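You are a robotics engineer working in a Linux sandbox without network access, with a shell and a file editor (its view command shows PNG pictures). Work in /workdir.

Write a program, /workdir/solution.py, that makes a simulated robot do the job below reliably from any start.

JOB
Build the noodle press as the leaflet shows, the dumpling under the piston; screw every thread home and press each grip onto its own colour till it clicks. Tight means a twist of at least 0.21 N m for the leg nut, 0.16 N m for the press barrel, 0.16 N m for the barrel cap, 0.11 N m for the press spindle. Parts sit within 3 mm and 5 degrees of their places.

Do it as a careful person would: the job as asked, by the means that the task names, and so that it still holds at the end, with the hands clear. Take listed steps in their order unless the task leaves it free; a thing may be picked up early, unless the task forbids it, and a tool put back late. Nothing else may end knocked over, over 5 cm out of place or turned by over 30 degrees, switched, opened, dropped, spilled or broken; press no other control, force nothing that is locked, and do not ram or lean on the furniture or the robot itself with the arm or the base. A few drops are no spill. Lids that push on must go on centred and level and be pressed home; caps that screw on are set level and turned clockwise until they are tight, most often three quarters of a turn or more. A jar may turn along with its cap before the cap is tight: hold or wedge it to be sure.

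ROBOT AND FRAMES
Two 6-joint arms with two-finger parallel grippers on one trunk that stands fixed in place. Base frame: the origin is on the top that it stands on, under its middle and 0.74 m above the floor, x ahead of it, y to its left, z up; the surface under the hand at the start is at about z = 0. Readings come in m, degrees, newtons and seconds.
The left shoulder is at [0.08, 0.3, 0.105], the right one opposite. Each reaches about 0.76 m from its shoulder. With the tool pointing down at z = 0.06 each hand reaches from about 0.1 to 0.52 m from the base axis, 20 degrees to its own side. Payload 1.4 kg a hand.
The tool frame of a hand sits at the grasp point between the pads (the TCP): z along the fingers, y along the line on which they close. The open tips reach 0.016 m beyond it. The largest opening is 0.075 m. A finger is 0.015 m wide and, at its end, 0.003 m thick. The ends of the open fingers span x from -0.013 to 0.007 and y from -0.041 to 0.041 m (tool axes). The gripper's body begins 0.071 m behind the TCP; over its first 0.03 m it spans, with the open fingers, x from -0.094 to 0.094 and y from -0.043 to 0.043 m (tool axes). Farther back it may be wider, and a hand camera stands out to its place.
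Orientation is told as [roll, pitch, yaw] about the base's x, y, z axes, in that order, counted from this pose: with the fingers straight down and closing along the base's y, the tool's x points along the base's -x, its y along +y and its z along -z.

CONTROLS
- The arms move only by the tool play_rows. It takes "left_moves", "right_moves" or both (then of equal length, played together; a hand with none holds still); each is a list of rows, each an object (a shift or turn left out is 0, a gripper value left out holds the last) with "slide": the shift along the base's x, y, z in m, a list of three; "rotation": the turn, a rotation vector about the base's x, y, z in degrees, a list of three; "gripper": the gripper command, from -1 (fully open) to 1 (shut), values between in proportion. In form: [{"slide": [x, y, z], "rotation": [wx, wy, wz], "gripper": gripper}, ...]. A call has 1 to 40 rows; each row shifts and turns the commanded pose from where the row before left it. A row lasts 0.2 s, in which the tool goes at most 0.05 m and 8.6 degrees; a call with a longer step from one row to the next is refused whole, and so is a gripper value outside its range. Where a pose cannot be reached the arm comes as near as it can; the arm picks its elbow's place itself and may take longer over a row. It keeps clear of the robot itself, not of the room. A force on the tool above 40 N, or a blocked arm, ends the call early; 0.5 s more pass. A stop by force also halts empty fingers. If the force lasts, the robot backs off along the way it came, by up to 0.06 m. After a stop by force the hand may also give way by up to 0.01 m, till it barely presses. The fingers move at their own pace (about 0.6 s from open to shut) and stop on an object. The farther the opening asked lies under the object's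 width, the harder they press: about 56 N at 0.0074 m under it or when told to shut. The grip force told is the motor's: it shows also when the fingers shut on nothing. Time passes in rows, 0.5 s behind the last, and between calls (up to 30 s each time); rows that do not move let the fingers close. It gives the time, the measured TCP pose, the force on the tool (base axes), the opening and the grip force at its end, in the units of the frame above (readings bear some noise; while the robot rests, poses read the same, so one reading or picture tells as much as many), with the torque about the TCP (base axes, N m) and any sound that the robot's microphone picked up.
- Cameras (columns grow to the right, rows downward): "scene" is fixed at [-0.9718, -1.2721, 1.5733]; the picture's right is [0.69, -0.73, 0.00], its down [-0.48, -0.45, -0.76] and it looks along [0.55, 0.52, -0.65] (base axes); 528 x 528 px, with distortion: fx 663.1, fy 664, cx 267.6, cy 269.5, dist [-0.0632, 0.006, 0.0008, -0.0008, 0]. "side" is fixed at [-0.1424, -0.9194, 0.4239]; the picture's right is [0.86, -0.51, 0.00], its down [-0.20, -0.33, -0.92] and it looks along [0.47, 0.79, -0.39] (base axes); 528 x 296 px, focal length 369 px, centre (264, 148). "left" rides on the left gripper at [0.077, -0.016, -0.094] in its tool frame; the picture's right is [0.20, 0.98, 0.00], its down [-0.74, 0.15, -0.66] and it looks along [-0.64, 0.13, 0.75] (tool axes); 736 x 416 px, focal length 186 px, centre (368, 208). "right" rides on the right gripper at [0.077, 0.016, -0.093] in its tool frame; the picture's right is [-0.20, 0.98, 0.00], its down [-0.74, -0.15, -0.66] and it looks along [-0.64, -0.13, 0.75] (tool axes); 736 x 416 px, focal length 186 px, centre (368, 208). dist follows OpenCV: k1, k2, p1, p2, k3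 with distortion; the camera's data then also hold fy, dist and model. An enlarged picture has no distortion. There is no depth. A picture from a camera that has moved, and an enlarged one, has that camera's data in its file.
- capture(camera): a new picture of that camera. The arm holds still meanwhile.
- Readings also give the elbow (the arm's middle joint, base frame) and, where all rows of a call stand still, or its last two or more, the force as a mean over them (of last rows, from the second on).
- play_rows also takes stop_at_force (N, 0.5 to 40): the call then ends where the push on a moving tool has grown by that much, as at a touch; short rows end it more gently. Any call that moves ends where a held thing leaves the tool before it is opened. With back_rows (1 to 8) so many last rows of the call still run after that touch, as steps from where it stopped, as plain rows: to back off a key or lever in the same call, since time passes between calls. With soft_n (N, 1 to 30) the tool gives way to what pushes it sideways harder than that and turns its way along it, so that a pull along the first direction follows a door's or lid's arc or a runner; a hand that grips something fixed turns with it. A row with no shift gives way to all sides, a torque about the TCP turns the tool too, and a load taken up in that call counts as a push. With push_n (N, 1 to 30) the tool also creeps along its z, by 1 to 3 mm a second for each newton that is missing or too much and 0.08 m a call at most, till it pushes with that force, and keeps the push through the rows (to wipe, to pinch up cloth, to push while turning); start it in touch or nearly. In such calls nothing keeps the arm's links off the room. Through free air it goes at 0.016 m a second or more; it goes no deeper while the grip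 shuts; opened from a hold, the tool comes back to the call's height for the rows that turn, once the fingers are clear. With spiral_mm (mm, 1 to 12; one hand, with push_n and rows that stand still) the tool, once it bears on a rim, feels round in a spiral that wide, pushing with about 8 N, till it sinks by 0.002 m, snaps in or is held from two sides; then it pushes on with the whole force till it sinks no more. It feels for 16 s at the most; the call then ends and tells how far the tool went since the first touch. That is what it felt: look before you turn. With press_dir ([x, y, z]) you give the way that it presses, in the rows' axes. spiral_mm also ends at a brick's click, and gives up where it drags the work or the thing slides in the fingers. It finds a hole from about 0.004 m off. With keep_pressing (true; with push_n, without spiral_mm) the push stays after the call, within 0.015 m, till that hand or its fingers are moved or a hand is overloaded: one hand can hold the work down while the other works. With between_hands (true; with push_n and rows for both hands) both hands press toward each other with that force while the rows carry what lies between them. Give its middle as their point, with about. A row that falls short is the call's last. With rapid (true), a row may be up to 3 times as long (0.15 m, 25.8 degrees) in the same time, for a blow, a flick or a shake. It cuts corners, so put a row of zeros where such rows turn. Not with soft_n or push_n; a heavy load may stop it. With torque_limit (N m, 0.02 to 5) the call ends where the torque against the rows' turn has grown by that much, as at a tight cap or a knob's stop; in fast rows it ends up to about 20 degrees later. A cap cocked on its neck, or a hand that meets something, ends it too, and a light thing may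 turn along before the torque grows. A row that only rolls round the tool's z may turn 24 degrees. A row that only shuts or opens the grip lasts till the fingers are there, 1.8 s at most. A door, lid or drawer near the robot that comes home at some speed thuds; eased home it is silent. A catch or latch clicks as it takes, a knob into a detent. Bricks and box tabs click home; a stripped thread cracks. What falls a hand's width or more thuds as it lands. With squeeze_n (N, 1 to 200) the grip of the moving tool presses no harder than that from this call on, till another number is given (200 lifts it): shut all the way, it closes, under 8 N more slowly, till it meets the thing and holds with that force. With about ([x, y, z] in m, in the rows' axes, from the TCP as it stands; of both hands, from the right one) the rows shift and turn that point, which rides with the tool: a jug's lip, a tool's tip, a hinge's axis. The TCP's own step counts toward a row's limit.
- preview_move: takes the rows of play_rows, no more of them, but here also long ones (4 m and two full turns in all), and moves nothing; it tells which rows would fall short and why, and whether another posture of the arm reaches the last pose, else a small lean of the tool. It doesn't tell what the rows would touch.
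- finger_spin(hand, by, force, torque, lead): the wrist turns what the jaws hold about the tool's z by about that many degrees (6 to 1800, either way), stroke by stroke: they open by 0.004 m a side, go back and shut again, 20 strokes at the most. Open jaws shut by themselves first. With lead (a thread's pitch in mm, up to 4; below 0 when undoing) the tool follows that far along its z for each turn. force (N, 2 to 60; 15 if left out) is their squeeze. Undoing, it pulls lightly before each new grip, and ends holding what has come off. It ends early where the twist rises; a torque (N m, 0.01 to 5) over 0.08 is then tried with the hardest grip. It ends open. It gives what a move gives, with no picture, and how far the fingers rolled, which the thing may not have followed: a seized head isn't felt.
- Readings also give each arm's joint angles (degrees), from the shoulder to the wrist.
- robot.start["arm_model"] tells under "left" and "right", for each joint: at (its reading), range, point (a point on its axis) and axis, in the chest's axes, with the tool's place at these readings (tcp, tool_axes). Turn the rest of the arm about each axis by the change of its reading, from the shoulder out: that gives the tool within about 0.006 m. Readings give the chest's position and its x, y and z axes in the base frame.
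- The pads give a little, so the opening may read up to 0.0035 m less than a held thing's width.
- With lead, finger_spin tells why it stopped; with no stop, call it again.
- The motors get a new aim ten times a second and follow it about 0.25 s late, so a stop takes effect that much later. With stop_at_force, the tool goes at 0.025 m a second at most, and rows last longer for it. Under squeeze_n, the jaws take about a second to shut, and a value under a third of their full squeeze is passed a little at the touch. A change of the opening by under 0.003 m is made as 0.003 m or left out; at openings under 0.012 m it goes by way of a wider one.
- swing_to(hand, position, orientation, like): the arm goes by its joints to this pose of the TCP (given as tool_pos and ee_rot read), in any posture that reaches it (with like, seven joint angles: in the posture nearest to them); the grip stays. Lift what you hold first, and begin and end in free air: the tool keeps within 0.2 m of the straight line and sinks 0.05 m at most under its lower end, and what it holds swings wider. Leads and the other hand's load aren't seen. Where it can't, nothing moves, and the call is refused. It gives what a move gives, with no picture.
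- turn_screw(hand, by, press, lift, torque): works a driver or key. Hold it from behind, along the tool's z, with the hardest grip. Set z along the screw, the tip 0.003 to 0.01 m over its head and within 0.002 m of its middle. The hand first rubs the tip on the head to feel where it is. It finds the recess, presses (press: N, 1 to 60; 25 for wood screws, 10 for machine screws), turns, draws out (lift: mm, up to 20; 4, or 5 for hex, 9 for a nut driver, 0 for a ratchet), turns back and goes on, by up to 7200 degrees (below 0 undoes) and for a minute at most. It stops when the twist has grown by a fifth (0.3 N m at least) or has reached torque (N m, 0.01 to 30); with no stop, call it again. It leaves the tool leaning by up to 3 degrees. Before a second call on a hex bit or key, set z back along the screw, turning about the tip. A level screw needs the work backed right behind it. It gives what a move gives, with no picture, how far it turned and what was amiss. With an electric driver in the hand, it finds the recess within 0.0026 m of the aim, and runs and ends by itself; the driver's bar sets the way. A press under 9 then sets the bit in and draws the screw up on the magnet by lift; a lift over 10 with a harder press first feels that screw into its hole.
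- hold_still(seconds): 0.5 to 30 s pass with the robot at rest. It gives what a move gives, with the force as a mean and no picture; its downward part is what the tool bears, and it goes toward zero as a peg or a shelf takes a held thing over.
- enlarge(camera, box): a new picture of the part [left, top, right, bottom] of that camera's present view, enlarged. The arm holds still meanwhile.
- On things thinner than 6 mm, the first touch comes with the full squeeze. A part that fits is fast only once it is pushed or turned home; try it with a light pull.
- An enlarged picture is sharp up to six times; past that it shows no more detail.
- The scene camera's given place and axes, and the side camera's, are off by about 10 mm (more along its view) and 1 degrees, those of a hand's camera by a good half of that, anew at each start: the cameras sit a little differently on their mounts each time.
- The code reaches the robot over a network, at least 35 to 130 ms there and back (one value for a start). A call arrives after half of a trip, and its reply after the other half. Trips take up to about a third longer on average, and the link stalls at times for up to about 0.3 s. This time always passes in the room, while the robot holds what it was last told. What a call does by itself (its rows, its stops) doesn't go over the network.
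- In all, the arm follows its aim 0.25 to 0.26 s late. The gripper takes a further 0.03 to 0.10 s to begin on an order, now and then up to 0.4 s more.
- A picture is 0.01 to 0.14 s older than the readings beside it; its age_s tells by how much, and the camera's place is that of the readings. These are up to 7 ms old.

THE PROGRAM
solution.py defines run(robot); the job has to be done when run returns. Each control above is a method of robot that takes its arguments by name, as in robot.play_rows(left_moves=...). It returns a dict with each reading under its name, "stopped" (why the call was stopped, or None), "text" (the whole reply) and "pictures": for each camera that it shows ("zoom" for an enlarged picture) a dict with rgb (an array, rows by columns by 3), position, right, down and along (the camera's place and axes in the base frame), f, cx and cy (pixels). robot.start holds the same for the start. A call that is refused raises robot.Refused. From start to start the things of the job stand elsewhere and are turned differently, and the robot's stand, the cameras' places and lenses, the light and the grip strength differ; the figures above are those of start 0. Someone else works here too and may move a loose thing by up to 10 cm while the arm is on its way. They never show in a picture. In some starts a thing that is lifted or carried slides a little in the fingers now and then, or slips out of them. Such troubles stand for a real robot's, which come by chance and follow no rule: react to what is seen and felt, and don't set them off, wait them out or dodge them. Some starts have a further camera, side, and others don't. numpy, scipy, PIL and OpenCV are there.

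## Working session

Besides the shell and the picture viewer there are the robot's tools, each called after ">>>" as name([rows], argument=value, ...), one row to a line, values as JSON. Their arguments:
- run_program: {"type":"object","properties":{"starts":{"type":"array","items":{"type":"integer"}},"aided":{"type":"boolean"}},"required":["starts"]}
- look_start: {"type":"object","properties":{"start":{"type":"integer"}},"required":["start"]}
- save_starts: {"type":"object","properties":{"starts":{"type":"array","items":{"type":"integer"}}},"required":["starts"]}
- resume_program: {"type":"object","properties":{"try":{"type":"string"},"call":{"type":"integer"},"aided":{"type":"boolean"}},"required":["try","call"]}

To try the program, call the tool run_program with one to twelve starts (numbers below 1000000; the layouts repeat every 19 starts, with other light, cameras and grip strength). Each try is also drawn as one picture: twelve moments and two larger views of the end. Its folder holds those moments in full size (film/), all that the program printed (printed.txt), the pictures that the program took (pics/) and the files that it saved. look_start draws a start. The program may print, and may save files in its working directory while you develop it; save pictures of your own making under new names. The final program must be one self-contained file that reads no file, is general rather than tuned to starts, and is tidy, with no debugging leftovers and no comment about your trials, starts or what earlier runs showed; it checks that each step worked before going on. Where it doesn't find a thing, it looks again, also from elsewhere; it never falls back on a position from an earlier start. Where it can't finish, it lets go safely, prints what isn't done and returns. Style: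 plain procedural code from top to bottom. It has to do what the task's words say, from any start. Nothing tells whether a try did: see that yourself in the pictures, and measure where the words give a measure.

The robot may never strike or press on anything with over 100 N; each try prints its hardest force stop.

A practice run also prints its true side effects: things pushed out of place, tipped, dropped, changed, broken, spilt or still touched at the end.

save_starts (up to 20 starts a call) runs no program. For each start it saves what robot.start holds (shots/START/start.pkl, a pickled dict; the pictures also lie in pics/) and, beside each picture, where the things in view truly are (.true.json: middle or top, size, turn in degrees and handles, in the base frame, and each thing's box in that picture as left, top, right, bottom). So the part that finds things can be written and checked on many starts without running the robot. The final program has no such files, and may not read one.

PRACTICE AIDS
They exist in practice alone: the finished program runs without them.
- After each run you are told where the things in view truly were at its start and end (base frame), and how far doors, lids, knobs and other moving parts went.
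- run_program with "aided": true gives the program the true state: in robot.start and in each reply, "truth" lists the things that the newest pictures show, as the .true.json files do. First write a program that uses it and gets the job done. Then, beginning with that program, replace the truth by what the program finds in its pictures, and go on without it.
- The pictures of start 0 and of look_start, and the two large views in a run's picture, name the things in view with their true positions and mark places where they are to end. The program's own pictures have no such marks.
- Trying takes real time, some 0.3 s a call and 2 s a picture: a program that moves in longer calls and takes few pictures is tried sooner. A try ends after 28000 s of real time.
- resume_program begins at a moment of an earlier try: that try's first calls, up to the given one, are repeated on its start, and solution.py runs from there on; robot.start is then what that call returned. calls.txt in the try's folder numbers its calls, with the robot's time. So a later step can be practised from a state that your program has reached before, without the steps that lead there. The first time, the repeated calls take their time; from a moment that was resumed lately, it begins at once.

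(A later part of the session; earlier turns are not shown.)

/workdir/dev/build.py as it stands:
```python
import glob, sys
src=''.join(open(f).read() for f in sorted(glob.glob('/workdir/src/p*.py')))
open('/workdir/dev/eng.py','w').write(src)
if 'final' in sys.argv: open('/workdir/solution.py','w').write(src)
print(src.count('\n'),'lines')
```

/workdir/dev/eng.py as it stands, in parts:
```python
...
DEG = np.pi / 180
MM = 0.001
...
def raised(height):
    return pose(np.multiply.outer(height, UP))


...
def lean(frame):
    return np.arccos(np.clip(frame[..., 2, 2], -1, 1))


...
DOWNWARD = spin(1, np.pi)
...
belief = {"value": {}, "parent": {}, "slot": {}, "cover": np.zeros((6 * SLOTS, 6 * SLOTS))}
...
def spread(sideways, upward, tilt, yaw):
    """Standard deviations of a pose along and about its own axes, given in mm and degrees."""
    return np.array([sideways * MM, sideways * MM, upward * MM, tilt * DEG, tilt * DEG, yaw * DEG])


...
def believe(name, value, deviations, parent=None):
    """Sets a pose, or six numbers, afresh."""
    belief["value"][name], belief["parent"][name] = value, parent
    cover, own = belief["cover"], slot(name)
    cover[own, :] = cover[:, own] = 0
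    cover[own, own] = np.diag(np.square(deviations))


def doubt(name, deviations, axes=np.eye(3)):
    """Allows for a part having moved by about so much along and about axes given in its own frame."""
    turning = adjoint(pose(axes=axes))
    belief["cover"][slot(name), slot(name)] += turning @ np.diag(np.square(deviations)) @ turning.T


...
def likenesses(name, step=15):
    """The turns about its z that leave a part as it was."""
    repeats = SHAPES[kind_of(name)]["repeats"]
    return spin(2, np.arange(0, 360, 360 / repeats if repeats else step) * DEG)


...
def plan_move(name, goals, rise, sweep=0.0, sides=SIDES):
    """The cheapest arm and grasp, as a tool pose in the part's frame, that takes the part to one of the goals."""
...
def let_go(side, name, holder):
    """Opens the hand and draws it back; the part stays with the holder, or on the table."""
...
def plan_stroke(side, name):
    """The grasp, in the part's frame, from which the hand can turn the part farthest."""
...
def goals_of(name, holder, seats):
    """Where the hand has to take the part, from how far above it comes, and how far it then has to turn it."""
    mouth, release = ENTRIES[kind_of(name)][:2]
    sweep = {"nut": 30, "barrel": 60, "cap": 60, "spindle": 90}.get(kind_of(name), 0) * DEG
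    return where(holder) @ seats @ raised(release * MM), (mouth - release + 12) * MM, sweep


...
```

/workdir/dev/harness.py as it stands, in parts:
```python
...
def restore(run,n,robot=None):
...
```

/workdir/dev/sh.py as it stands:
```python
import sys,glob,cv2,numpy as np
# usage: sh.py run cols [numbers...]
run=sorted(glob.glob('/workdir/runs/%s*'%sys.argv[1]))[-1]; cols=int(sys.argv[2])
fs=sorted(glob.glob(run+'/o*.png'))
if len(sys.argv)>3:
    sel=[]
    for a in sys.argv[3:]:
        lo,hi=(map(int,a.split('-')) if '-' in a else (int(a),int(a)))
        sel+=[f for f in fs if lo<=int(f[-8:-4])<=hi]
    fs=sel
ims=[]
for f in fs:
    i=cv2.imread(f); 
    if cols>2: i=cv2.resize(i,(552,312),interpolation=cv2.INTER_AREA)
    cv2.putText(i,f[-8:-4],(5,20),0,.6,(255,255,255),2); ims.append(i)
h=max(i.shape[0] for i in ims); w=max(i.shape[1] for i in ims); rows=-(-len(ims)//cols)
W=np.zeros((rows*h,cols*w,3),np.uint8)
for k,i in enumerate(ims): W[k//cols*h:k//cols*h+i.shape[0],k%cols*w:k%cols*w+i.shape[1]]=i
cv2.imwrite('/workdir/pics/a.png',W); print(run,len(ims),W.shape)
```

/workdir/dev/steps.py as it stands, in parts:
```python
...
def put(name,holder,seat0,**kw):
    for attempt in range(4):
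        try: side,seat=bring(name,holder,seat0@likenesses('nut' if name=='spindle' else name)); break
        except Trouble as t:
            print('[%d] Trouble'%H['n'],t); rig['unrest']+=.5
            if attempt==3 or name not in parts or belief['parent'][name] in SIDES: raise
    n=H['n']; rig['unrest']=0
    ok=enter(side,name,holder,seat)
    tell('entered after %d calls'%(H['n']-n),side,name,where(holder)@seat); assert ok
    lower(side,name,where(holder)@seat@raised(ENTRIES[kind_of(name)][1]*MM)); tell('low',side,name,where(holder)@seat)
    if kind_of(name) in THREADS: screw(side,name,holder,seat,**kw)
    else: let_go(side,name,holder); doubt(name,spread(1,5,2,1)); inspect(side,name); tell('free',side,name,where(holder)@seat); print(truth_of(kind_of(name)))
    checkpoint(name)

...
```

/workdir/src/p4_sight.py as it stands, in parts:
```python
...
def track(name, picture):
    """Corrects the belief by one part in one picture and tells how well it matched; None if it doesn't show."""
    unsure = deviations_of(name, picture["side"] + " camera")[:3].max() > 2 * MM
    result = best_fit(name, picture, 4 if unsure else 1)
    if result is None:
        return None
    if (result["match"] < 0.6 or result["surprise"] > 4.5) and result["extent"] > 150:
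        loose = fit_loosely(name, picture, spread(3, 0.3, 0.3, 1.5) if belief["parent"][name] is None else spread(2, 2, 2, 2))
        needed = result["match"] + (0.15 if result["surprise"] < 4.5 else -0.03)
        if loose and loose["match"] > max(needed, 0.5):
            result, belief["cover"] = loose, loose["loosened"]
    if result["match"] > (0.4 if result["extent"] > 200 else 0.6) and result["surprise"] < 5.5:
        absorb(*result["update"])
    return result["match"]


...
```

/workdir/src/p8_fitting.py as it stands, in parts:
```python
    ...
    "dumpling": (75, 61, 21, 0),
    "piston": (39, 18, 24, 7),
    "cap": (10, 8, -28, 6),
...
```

>>> resume_program(try="040_start0", call=636, aided=true)

```text
start 0: the program ran to its end; ended at 1068 s after 141 calls; force stops 0; side effects: none; picture: runs/044_start0/film.png
truly, at the start (base frame, m): press base middle [0.271, -0.11, 0.018], turned -90.0 degrees; noodle dish middle [0.197, 0.315, 0.014], turned 89.0 degrees; press leg middle [0.377, -0.289, 0.054], turned -90.0 degrees; press leg middle [0.377, -0.339, 0.054], turned -90.0 degrees; press leg middle [0.377, -0.389, 0.054], turned -90.0 degrees; press top plate middle [0.161, 0.113, 0.009], turned -107.0 degrees; noodle die middle [0.176, -0.401, 0.008], turned -166.0 degrees; rice dumpling middle [0.484, 0.149, 0.02], turned 95.0 degrees; press piston middle [0.246, -0.279, 0.015], turned -157.0 degrees; leg nut middle [0.416, -0.161, 0.007], turned 70.0 degrees; leg nut middle [0.004, -0.213, 0.007], turned 132.0 degrees; leg nut middle [0.032, -0.11, 0.007], turned -141.0 degrees; press barrel middle [0.343, 0.299, 0.039], turned 100.0 degrees; barrel cap middle [0.2, -0.536, 0.014], turned -172.0 degrees; press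 spindle middle [0.377, -0.449, 0.046], turned 0.0 degrees; red spindle grip middle [0.272, -0.39, 0.011], turned -85.0 degrees
truly, at the end (base frame, m): press base middle [0.271, -0.109, 0.018], turned -90.0 degrees; noodle dish middle [0.272, -0.111, 0.028], turned 84.0 degrees; press leg middle [0.231, -0.179, 0.062], turned -31.0 degrees; press leg middle [0.351, -0.109, 0.062], turned -93.0 degrees; press leg middle [0.23, -0.04, 0.062], turned -60.0 degrees; press top plate middle [0.29, -0.109, 0.092], turned -90.0 degrees; noodle die middle [0.27, -0.11, 0.101], turned -31.0 degrees; rice dumpling middle [0.272, -0.11, 0.115], turned 168.0 degrees; press piston middle [0.246, -0.279, 0.015], turned -157.0 degrees; leg nut middle [0.231, -0.179, 0.101], turned 117.0 degrees; leg nut middle [0.351, -0.109, 0.101], turned 71.0 degrees; leg nut middle [0.275, 0.108, 0.007], turned -131.0 degrees; press barrel middle [0.27, -0.11, 0.133], turned 111.0 degrees; barrel cap middle [0.2, -0.536, 0.014], turned -172.0 degrees; press spindle middle [0.378, -0.449, 0.046], turned -1.0 degrees; red spindle grip middle [0.272, -0.39, 0.011], turned -85.0 degrees
38/240 sum 702 11.6s F [1.1, 1.4, 0.4] 0.03 [ 0.2 -0.1  2.2] hand [ 0.2 -1.   0.2] [(130.0, 0, 0.096)]
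[720] tilt0 233/235 sum 935 10.9s F [1.6, 0.9, 1.9] 0.06 [ 0.2 -0.1  0.9] hand [-0.4 -0.5  0.2] [(-98.0, 0, 0.095)]
   [721] plate 0.91 barrel 0.97
   [726] stopped in row 11 (right hand): the torque grew by the amount asked; the commanded pose is now the measured one
[726] tilt0 145/235 sum 1080 10.7s F [-2.6, -0.2, -0.2] -0.26 [ 0.2 -0.2  0.1] hand [-0.2 -0.4  0.2] [(112.0, 0, 0.094)]
   [728] plate 0.94 barrel 0.92
[734] t1023 tight True F [-1.7 -5.4  0. ] T [ 0.48 -0.2   0.68] gap 54.6/56N [ 0.2 -0.1 -0.  -0.1  0.  -3.1]
   [739] barrel 0.96
[739] t1028 free F [1.9 1.2 1.5] T [0.02 0.06 0.05] gap 66.6/0N [ 0.2 -0.   0.  -0.   0.  -2.9]
== [739] barrel  sim 1028 real 135 (waiting 125)
[739] take dumpling right cost 3.63 placing 1.20 tilt 53
   [743] dumpling 0.55 leaflet 0.98
   [744] dumpling 0.53
   [749] dumpling 0.58
   [755] dumpling 0.55
   [757] dumpling 0.44
   [760] barrel 0.82 dumpling 0.50
   fit [-1.2  1.7 87.4  0.4  0.7] [-1.7  1.9 87.   0.3  0.5] [1.1, 0.5, 1.3] [([0.257, -0.116], 4, 0.185)]
   [766] barrel 0.82 dumpling 0.51
   fit [ 2.4  2.9 84.2  0.9 -0.7] [ 2.8  3.2 84.3  0.8 -1.1] [-1.2, -0.1, -3.2] [([0.261, -0.115], 4, 0.183)]
[770] t1061 entered after 11 calls F [0.9 0.8 2. ] T [-0.04  0.07  0.02] gap 37.2/3N [ 0.1 -0.7 71.4 -0.1  0.2 -0.3]
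[774] t1066 low F [2.8 1.6 2.8] T [-0.02  0.04  0.01] gap 37.2/3N [ 8.5  5.9 60.5  1.6 -1.8 -0.4]
   [777] dumpling 0.29
[777] t1068 free F [ 0.  -0.2 -2. ] T [-0.01 -0.01  0.05] gap 49.1/0N [ 8.7  5.6 60.1  1.6 -1.8 -0.6]
[([0.272, -0.11, 0.115], 168.0, 180, [0.097, 0.133])]
== [777] dumpling  sim 1068 real 171 (waiting 157)
[777] Trouble no grasp was found
[777] Trouble no grasp was found
[777] Trouble no grasp was found
[777] Trouble no grasp was found
Traceback (most recent call last):
  File "/workdir/dev/harness.py", line 56, in run
    try: work(robot)
         ~~~~^^^^^^^
  File "solution.py", line 10, in work
    put('piston','barrel',raised(.039))
    ~~~^^^^^^^^^^^^^^^^^^^^^^^^^^^^^^^^
  File "/workdir/dev/steps.py", line 92, in put
    try: side,seat=bring(name,holder,seat0@likenesses('nut' if name=='spindle' else name)); break
                   ~~~~~^^^^^^^^^^^^^^^^^^^^^^^^^^^^^^^^^^^^^^^^^^^^^^^^^^^^^^^^^^^^^^^^^^
  File "/workdir/dev/eng.py", line 1883, in bring
    raise Trouble("no grasp was found")
eng.Trouble: no grasp was found
== [777] end  sim 1068 real 187 (waiting 157)
```

```bash
cd /workdir; grep -E "fit|entered|loose" runs/044_start0/printed.txt | head; python dev/sh.py 044 3 744 749 755 757 760 777
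```

```text
   fit [ 3.6  3.2 20.2  0.2 -1.1] [ 5.8  1.3 21.   3.7 -0.4] [1.3, -0.1, 0.8] [([0.265, -0.106], 4, 0.113)]
[667] t922 entered after 7 calls F [-2.7 -1.7 -2.5] T [-0.02 -0.05 -0.01] gap 52.4/55N [-1.1 -1.4  1.6  0.5  0.4 -0.3]
   fit [ 3.   0.9 27.3  0.3  0.3] [ 1.6  0.9 26.1  0.1  0.3] [0.9, 2.2, -2.1] [([0.272, -0.108], 1, 0.12)]
   fit [-0.3  1.1  5.6  0.4 -0.3] [ 0.1  0.2  5.9  0.2 -0.1] [-3.0, -6.2, 10.0] [([0.27, -0.11], 0, 0.1)]
[695] t950 entered after 6 calls F [-3.  -6.2 10. ] T [-0.35  0.02  0.02] gap 54.1/55N [ 0.1  0.2  5.9  0.2 -0.1  0.1]
[701] t956 loose F [0.8 0.7 0.3] T [-0.02 -0.01 -0.01] gap 69.0/0N [ 0.   0.   6.  -0.1  0.   0. ]
   fit [-1.2  1.7 87.4  0.4  0.7] [-1.7  1.9 87.   0.3  0.5] [1.1, 0.5, 1.3] [([0.257, -0.116], 4, 0.185)]
   fit [ 2.4  2.9 84.2  0.9 -0.7] [ 2.8  3.2 84.3  0.8 -1.1] [-1.2, -0.1, -3.2] [([0.261, -0.115], 4, 0.183)]
[770] t1061 entered after 11 calls F [0.9 0.8 2. ] T [-0.04  0.07  0.02] gap 37.2/3N [ 0.1 -0.7 71.4 -0.1  0.2 -0.3]
/workdir/runs/044_start0 6 (624, 1656, 3)
```

View /workdir/pics/a.png

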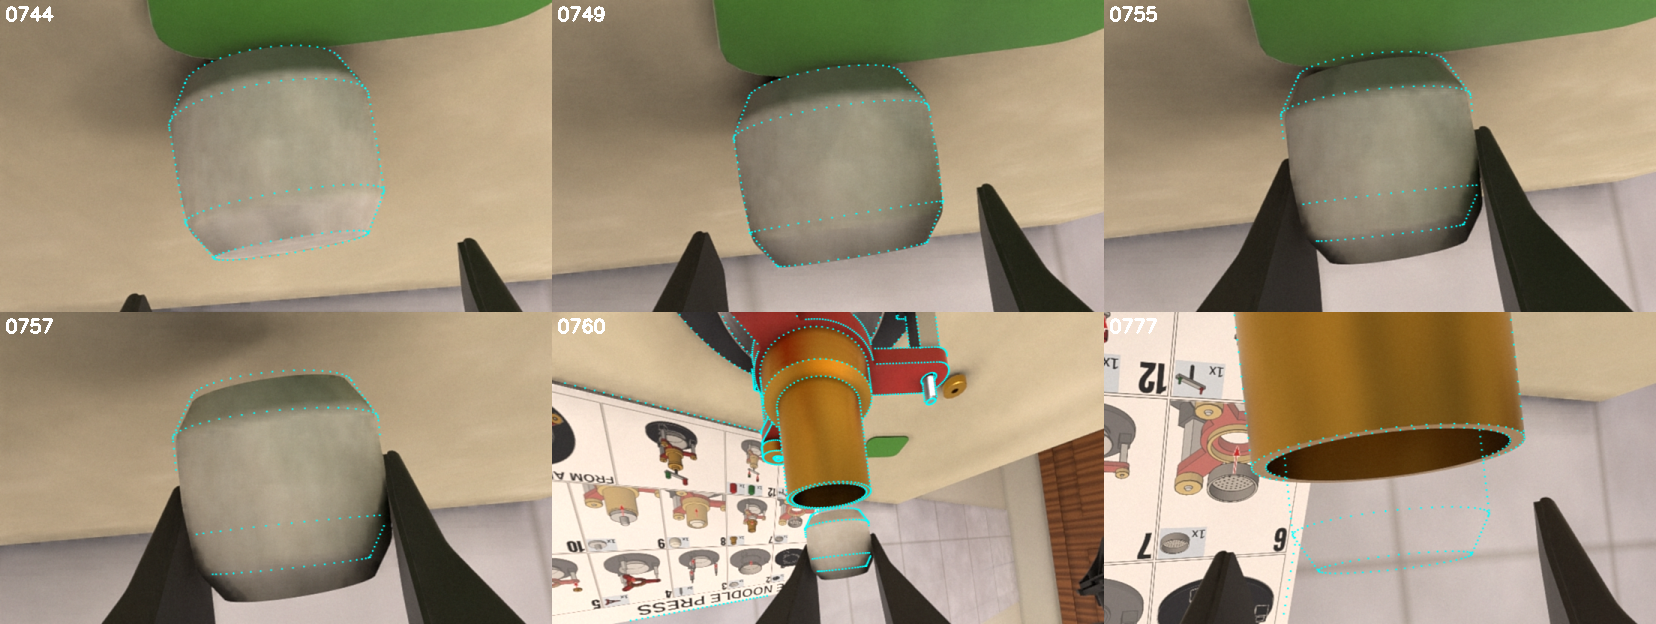

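```bash
cd /workdir; python - <<'E'
p='src/p4_sight.py'; s=open(p).read()
s=s.replace('''    unsure = deviations_of''','''    if name == "dumpling" and belief["parent"][name]:
        return None
    unsure = deviations_of''')
open(p,'w').write(s)
p='src/p8_fitting.py'; s=open(p).read()
s=s.replace('"piston": (39, 18, 24, 7)','"piston": (39, 23, 24, 7)')
open(p,'w').write(s)
p='dev/steps.py'; s=open(p).read()
s=s.replace('''else: let_go(side,name,holder); doubt(name,spread(1,5,2,1)); inspect''','''else:
        let_go(side,name,holder); believe(name,seat,spread(1,2,2,1),holder); inspect''')
open(p,'w').write(s)
E
python dev/build.py; cd dev;  python - <<'E'
from harness import *
restore('044',777)
eng.permitted=lambda *a: True
eng.refused_rows=lambda *a: []
believe('dumpling',raised(.003),spread(1,1,1,1),'barrel')
for name,h,z in (('piston','barrel',.039),('cap','barrel',.068)):
    g=goals_of(name,h,raised(z)@likenesses(name))
    t=time.time(); plan=plan_move(name,*g); print(name,plan and (plan['side'],plan['cost'],plan['placing'],lean(plan['grasp']@DOWNWARD)/DEG,plan['width']),time.time()-t)
    believe(name,raised(z),spread(1,1,1,1),h)
t=time.time(); p=plan_stroke('right','cap'); print(p['sweep']/DEG,lean(p['grasp']@DOWNWARD)/DEG,time.time()-t)
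for z in (-10,-5,0,10,20):
  name='spindle'
  g=goals_of(name,'cap',raised(z*MM)@likenesses('nut'))
  t=time.time(); plan=plan_move(name,*g); print(z,name,plan and (plan['side'],plan['cost'],plan['placing'],lean(plan['grasp']@DOWNWARD)/DEG,plan['width']),time.time()-t)
E
```

```text
1887 lines
piston ('right', np.float64(2.759677280903504), np.float64(0.7756790341090736), np.float64(37.50000000000002), np.float64(0.016)) 0.10188889503479004
cap ('right', np.float64(3.3146441048206103), np.float64(1.326958798242739), np.float64(22.500000000000004), np.float64(0.031)) 0.08925795555114746
144.99999999999991 30.000000000000018 0.01447296142578125
-10 spindle ('right', np.float64(4.819762123365944), np.float64(2.1034049560277377), np.float64(37.50000000000002), np.float64(0.016)) 0.03480243682861328
-5 spindle ('right', np.float64(4.6589050937630265), np.float64(1.8801477651637648), np.float64(45.000000000000014), np.float64(0.016)) 0.034393310546875
0 spindle ('right', np.float64(3.434190090458218), np.float64(1.95907093430979), np.float64(37.50000000000002), np.float64(0.016)) 0.03426408767700195
10 spindle ('right', np.float64(4.818066186312239), np.float64(1.9445983591864013), np.float64(52.500000000000014), np.float64(0.016)) 0.032785654067993164
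20 spindle ('right', np.float64(6.020418676855394), np.float64(2.883198366838084), np.float64(60.00000000000001), np.float64(0.016)) 0.03326821327209473
```

```bash
cd /workdir; ls pics | head -50
```

```text
a.png
all1.png
all2.png
b.png
leaf.png
```

View /workdir/pics/leaf.png

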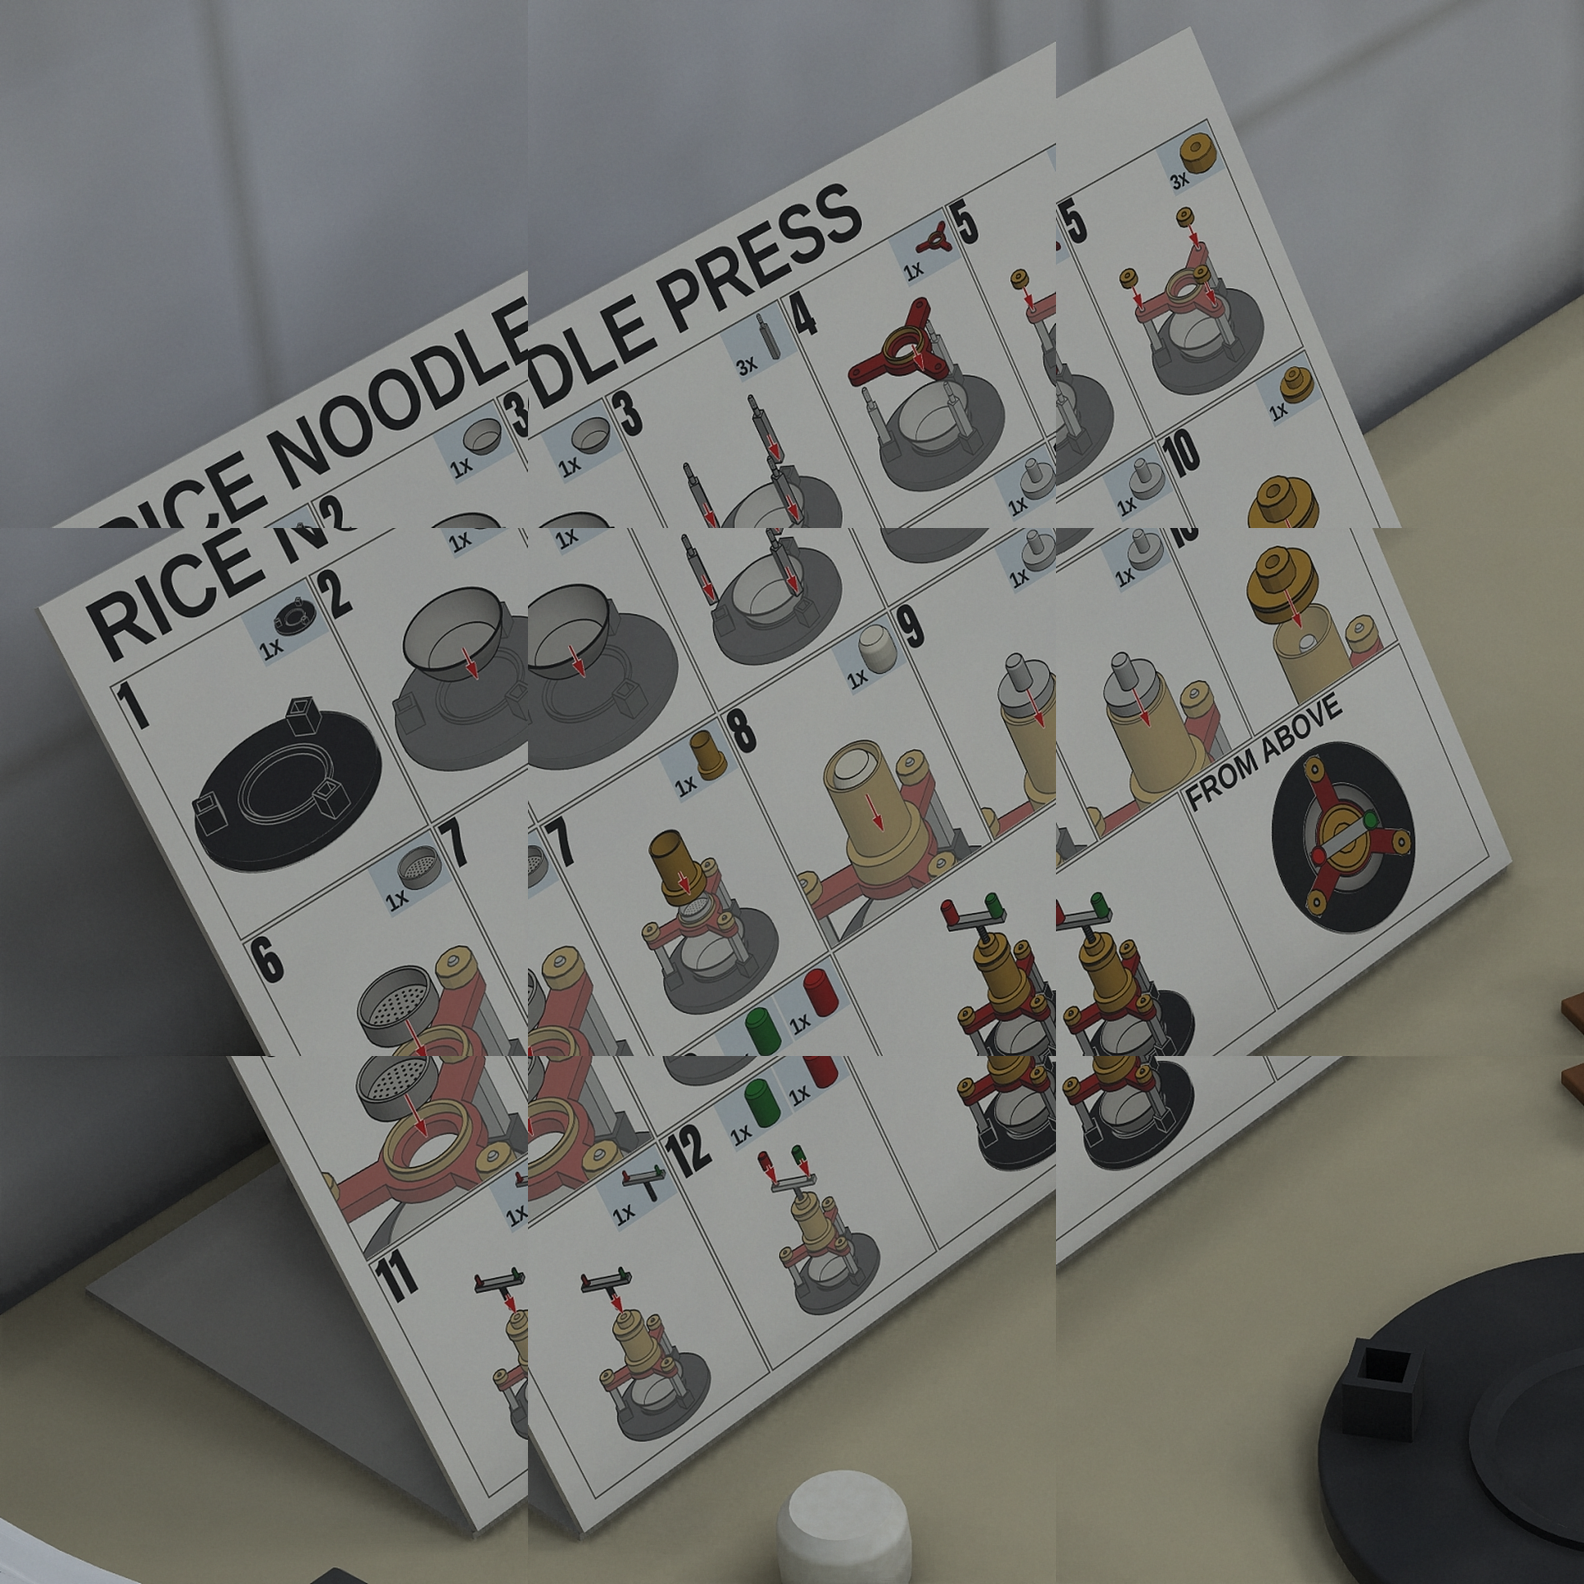

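>>> resume_program(try="040_start0", call=636, aided=true)

```text
start 0: the program ran to its end; ended at 946 s after 52 calls; force stops 0; side effects: none; picture: runs/045_start0/film.png
truly, at the start (base frame, m): press base middle [0.271, -0.11, 0.018], turned -90.0 degrees; noodle dish middle [0.197, 0.315, 0.014], turned 89.0 degrees; press leg middle [0.377, -0.289, 0.054], turned -90.0 degrees; press leg middle [0.377, -0.339, 0.054], turned -90.0 degrees; press leg middle [0.377, -0.389, 0.054], turned -90.0 degrees; press top plate middle [0.161, 0.113, 0.009], turned -107.0 degrees; noodle die middle [0.176, -0.401, 0.008], turned -166.0 degrees; rice dumpling middle [0.484, 0.149, 0.02], turned 95.0 degrees; press piston middle [0.246, -0.279, 0.015], turned -157.0 degrees; leg nut middle [0.416, -0.161, 0.007], turned 70.0 degrees; leg nut middle [0.004, -0.213, 0.007], turned 132.0 degrees; leg nut middle [0.032, -0.11, 0.007], turned -141.0 degrees; press barrel middle [0.343, 0.299, 0.039], turned 100.0 degrees; barrel cap middle [0.2, -0.536, 0.014], turned -172.0 degrees; press spindle middle [0.377, -0.449, 0.046], turned 0.0 degrees; red spindle grip middle [0.272, -0.39, 0.011], turned -85.0 degrees
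truly, at the end (base frame, m): press base middle [0.271, -0.109, 0.018], turned -90.0 degrees; noodle dish middle [0.272, -0.111, 0.028], turned 84.0 degrees; press leg middle [0.232, -0.179, 0.062], turned -31.0 degrees; press leg middle [0.351, -0.109, 0.062], turned -93.0 degrees; press leg middle [0.23, -0.04, 0.062], turned -60.0 degrees; press top plate middle [0.29, -0.109, 0.093], turned -89.0 degrees; noodle die middle [0.271, -0.11, 0.102], turned -31.0 degrees; rice dumpling middle [0.497, 0.162, 0.018], turned 139.0 degrees; press piston middle [0.246, -0.279, 0.015], turned -157.0 degrees; leg nut middle [0.232, -0.179, 0.101], turned 117.0 degrees; leg nut middle [0.351, -0.109, 0.101], turned 71.0 degrees; leg nut middle [0.275, 0.108, 0.007], turned -131.0 degrees; press barrel middle [0.363, 0.147, 0.039], turned 129.0 degrees; barrel cap middle [0.2, -0.536, 0.014], turned -172.0 degrees; press spindle middle [0.378, -0.449, 0.046], turned -1.0 degrees; red spindle grip middle [0.272, -0.39, 0.011], turned -85.0 degrees
t922 low F [-0.5  0.2  4. ] T [ 0.02  0.1  -0.02] gap 52.4/56N [-1.4 -0.9  1.4  0.6  0.2 -0.8]
   [670] die 0.91
[670] t925 free F [ 0.1  0.4 -1.2] T [ 0.   -0.05  0.  ] gap 64.4/0N [-0.6 -0.1  0.4 -0.2  0.1 -0. ]
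[([0.271, -0.11, 0.102], -31.0, 0, [0.094, 0.109])]
== [670] die  sim 925 real 42 (waiting 40)
[670] take barrel right cost 4.94 placing 1.37 tilt 53
   [673] barrel 0.92 dumpling 0.63
   [674] barrel 0.72
   [679] barrel 0.66
   [685] barrel 0.64
   [687] barrel 0.78
   [688] TROUBLE in order
[688] Trouble it slipped out of the hand
Traceback (most recent call last):
  File "/workdir/dev/harness.py", line 56, in run
    try: work(robot)
         ~~~~^^^^^^^
  File "solution.py", line 8, in work
    put('barrel','plate',raised(.010))
    ~~~^^^^^^^^^^^^^^^^^^^^^^^^^^^^^^^
  File "/workdir/dev/steps.py", line 92, in put
    try: side,seat=bring(name,holder,seat0@likenesses('nut' if name=='spindle' else name)); break
                   ~~~~~^^^^^^^^^^^^^^^^^^^^^^^^^^^^^^^^^^^^^^^^^^^^^^^^^^^^^^^^^^^^^^^^^^
  File "/workdir/dev/eng.py", line 1887, in bring
    return plan["side"], seats[hover(plan["side"], name, *goals_of(name, holder, seats))]
                               ~~~~~^^^^^^^^^^^^^^^^^^^^^^^^^^^^^^^^^^^^^^^^^^^^^^^^^^^^
  File "/workdir/dev/eng.py", line 1584, in hover
    if costs.min() == np.inf or not travel(side, joints_for(side, places[-1, ways[costs.argmin()]])):
                                    ~~~~~~^^^^^^^^^^^^^^^^^^^^^^^^^^^^^^^^^^^^^^^^^^^^^^^^^^^^^^^^^^
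  File "/workdir/dev/eng.py", line 1004, in travel
    stopped = any(play(side, joint_line(*leg)[1:], 0.75 if held_by(side) else 1.0, rest=0) for leg in legs)
  File "/workdir/dev/eng.py", line 1004, in <genexpr>
    stopped = any(play(side, joint_line(*leg)[1:], 0.75 if held_by(side) else 1.0, rest=0) for leg in legs)
                  ~~~~^^^^^^^^^^^^^^^^^^^^^^^^^^^^^^^^^^^^^^^^^^^^^^^^^^^^^^^^^^^^^^^^^^^^
  File "/workdir/dev/eng.py", line 840, in play
    stopped = order("play_rows", **{side + "_moves": rows[first:first + 40]}, rapid=bool(pace > 1), **options)["stopped"]
              ~~~~~^^^^^^^^^^^^^^^^^^^^^^^^^^^^^^^^^^^^^^^^^^^^^^^^^^^^^^^^^^^^^^^^^^^^^^^^^^^^^^^^^^^^^^^^^^^
  File "/workdir/dev/harness.py", line 9, in order
    try: r=_order(control,**kw)
           ~~~~~~^^^^^^^^^^^^^^
  File "/workdir/dev/eng.py", line 798, in order
    raise Trouble("it slipped out of the hand")
eng.Trouble: it slipped out of the hand
== [688] end  sim 943 real 60 (waiting 53)
```

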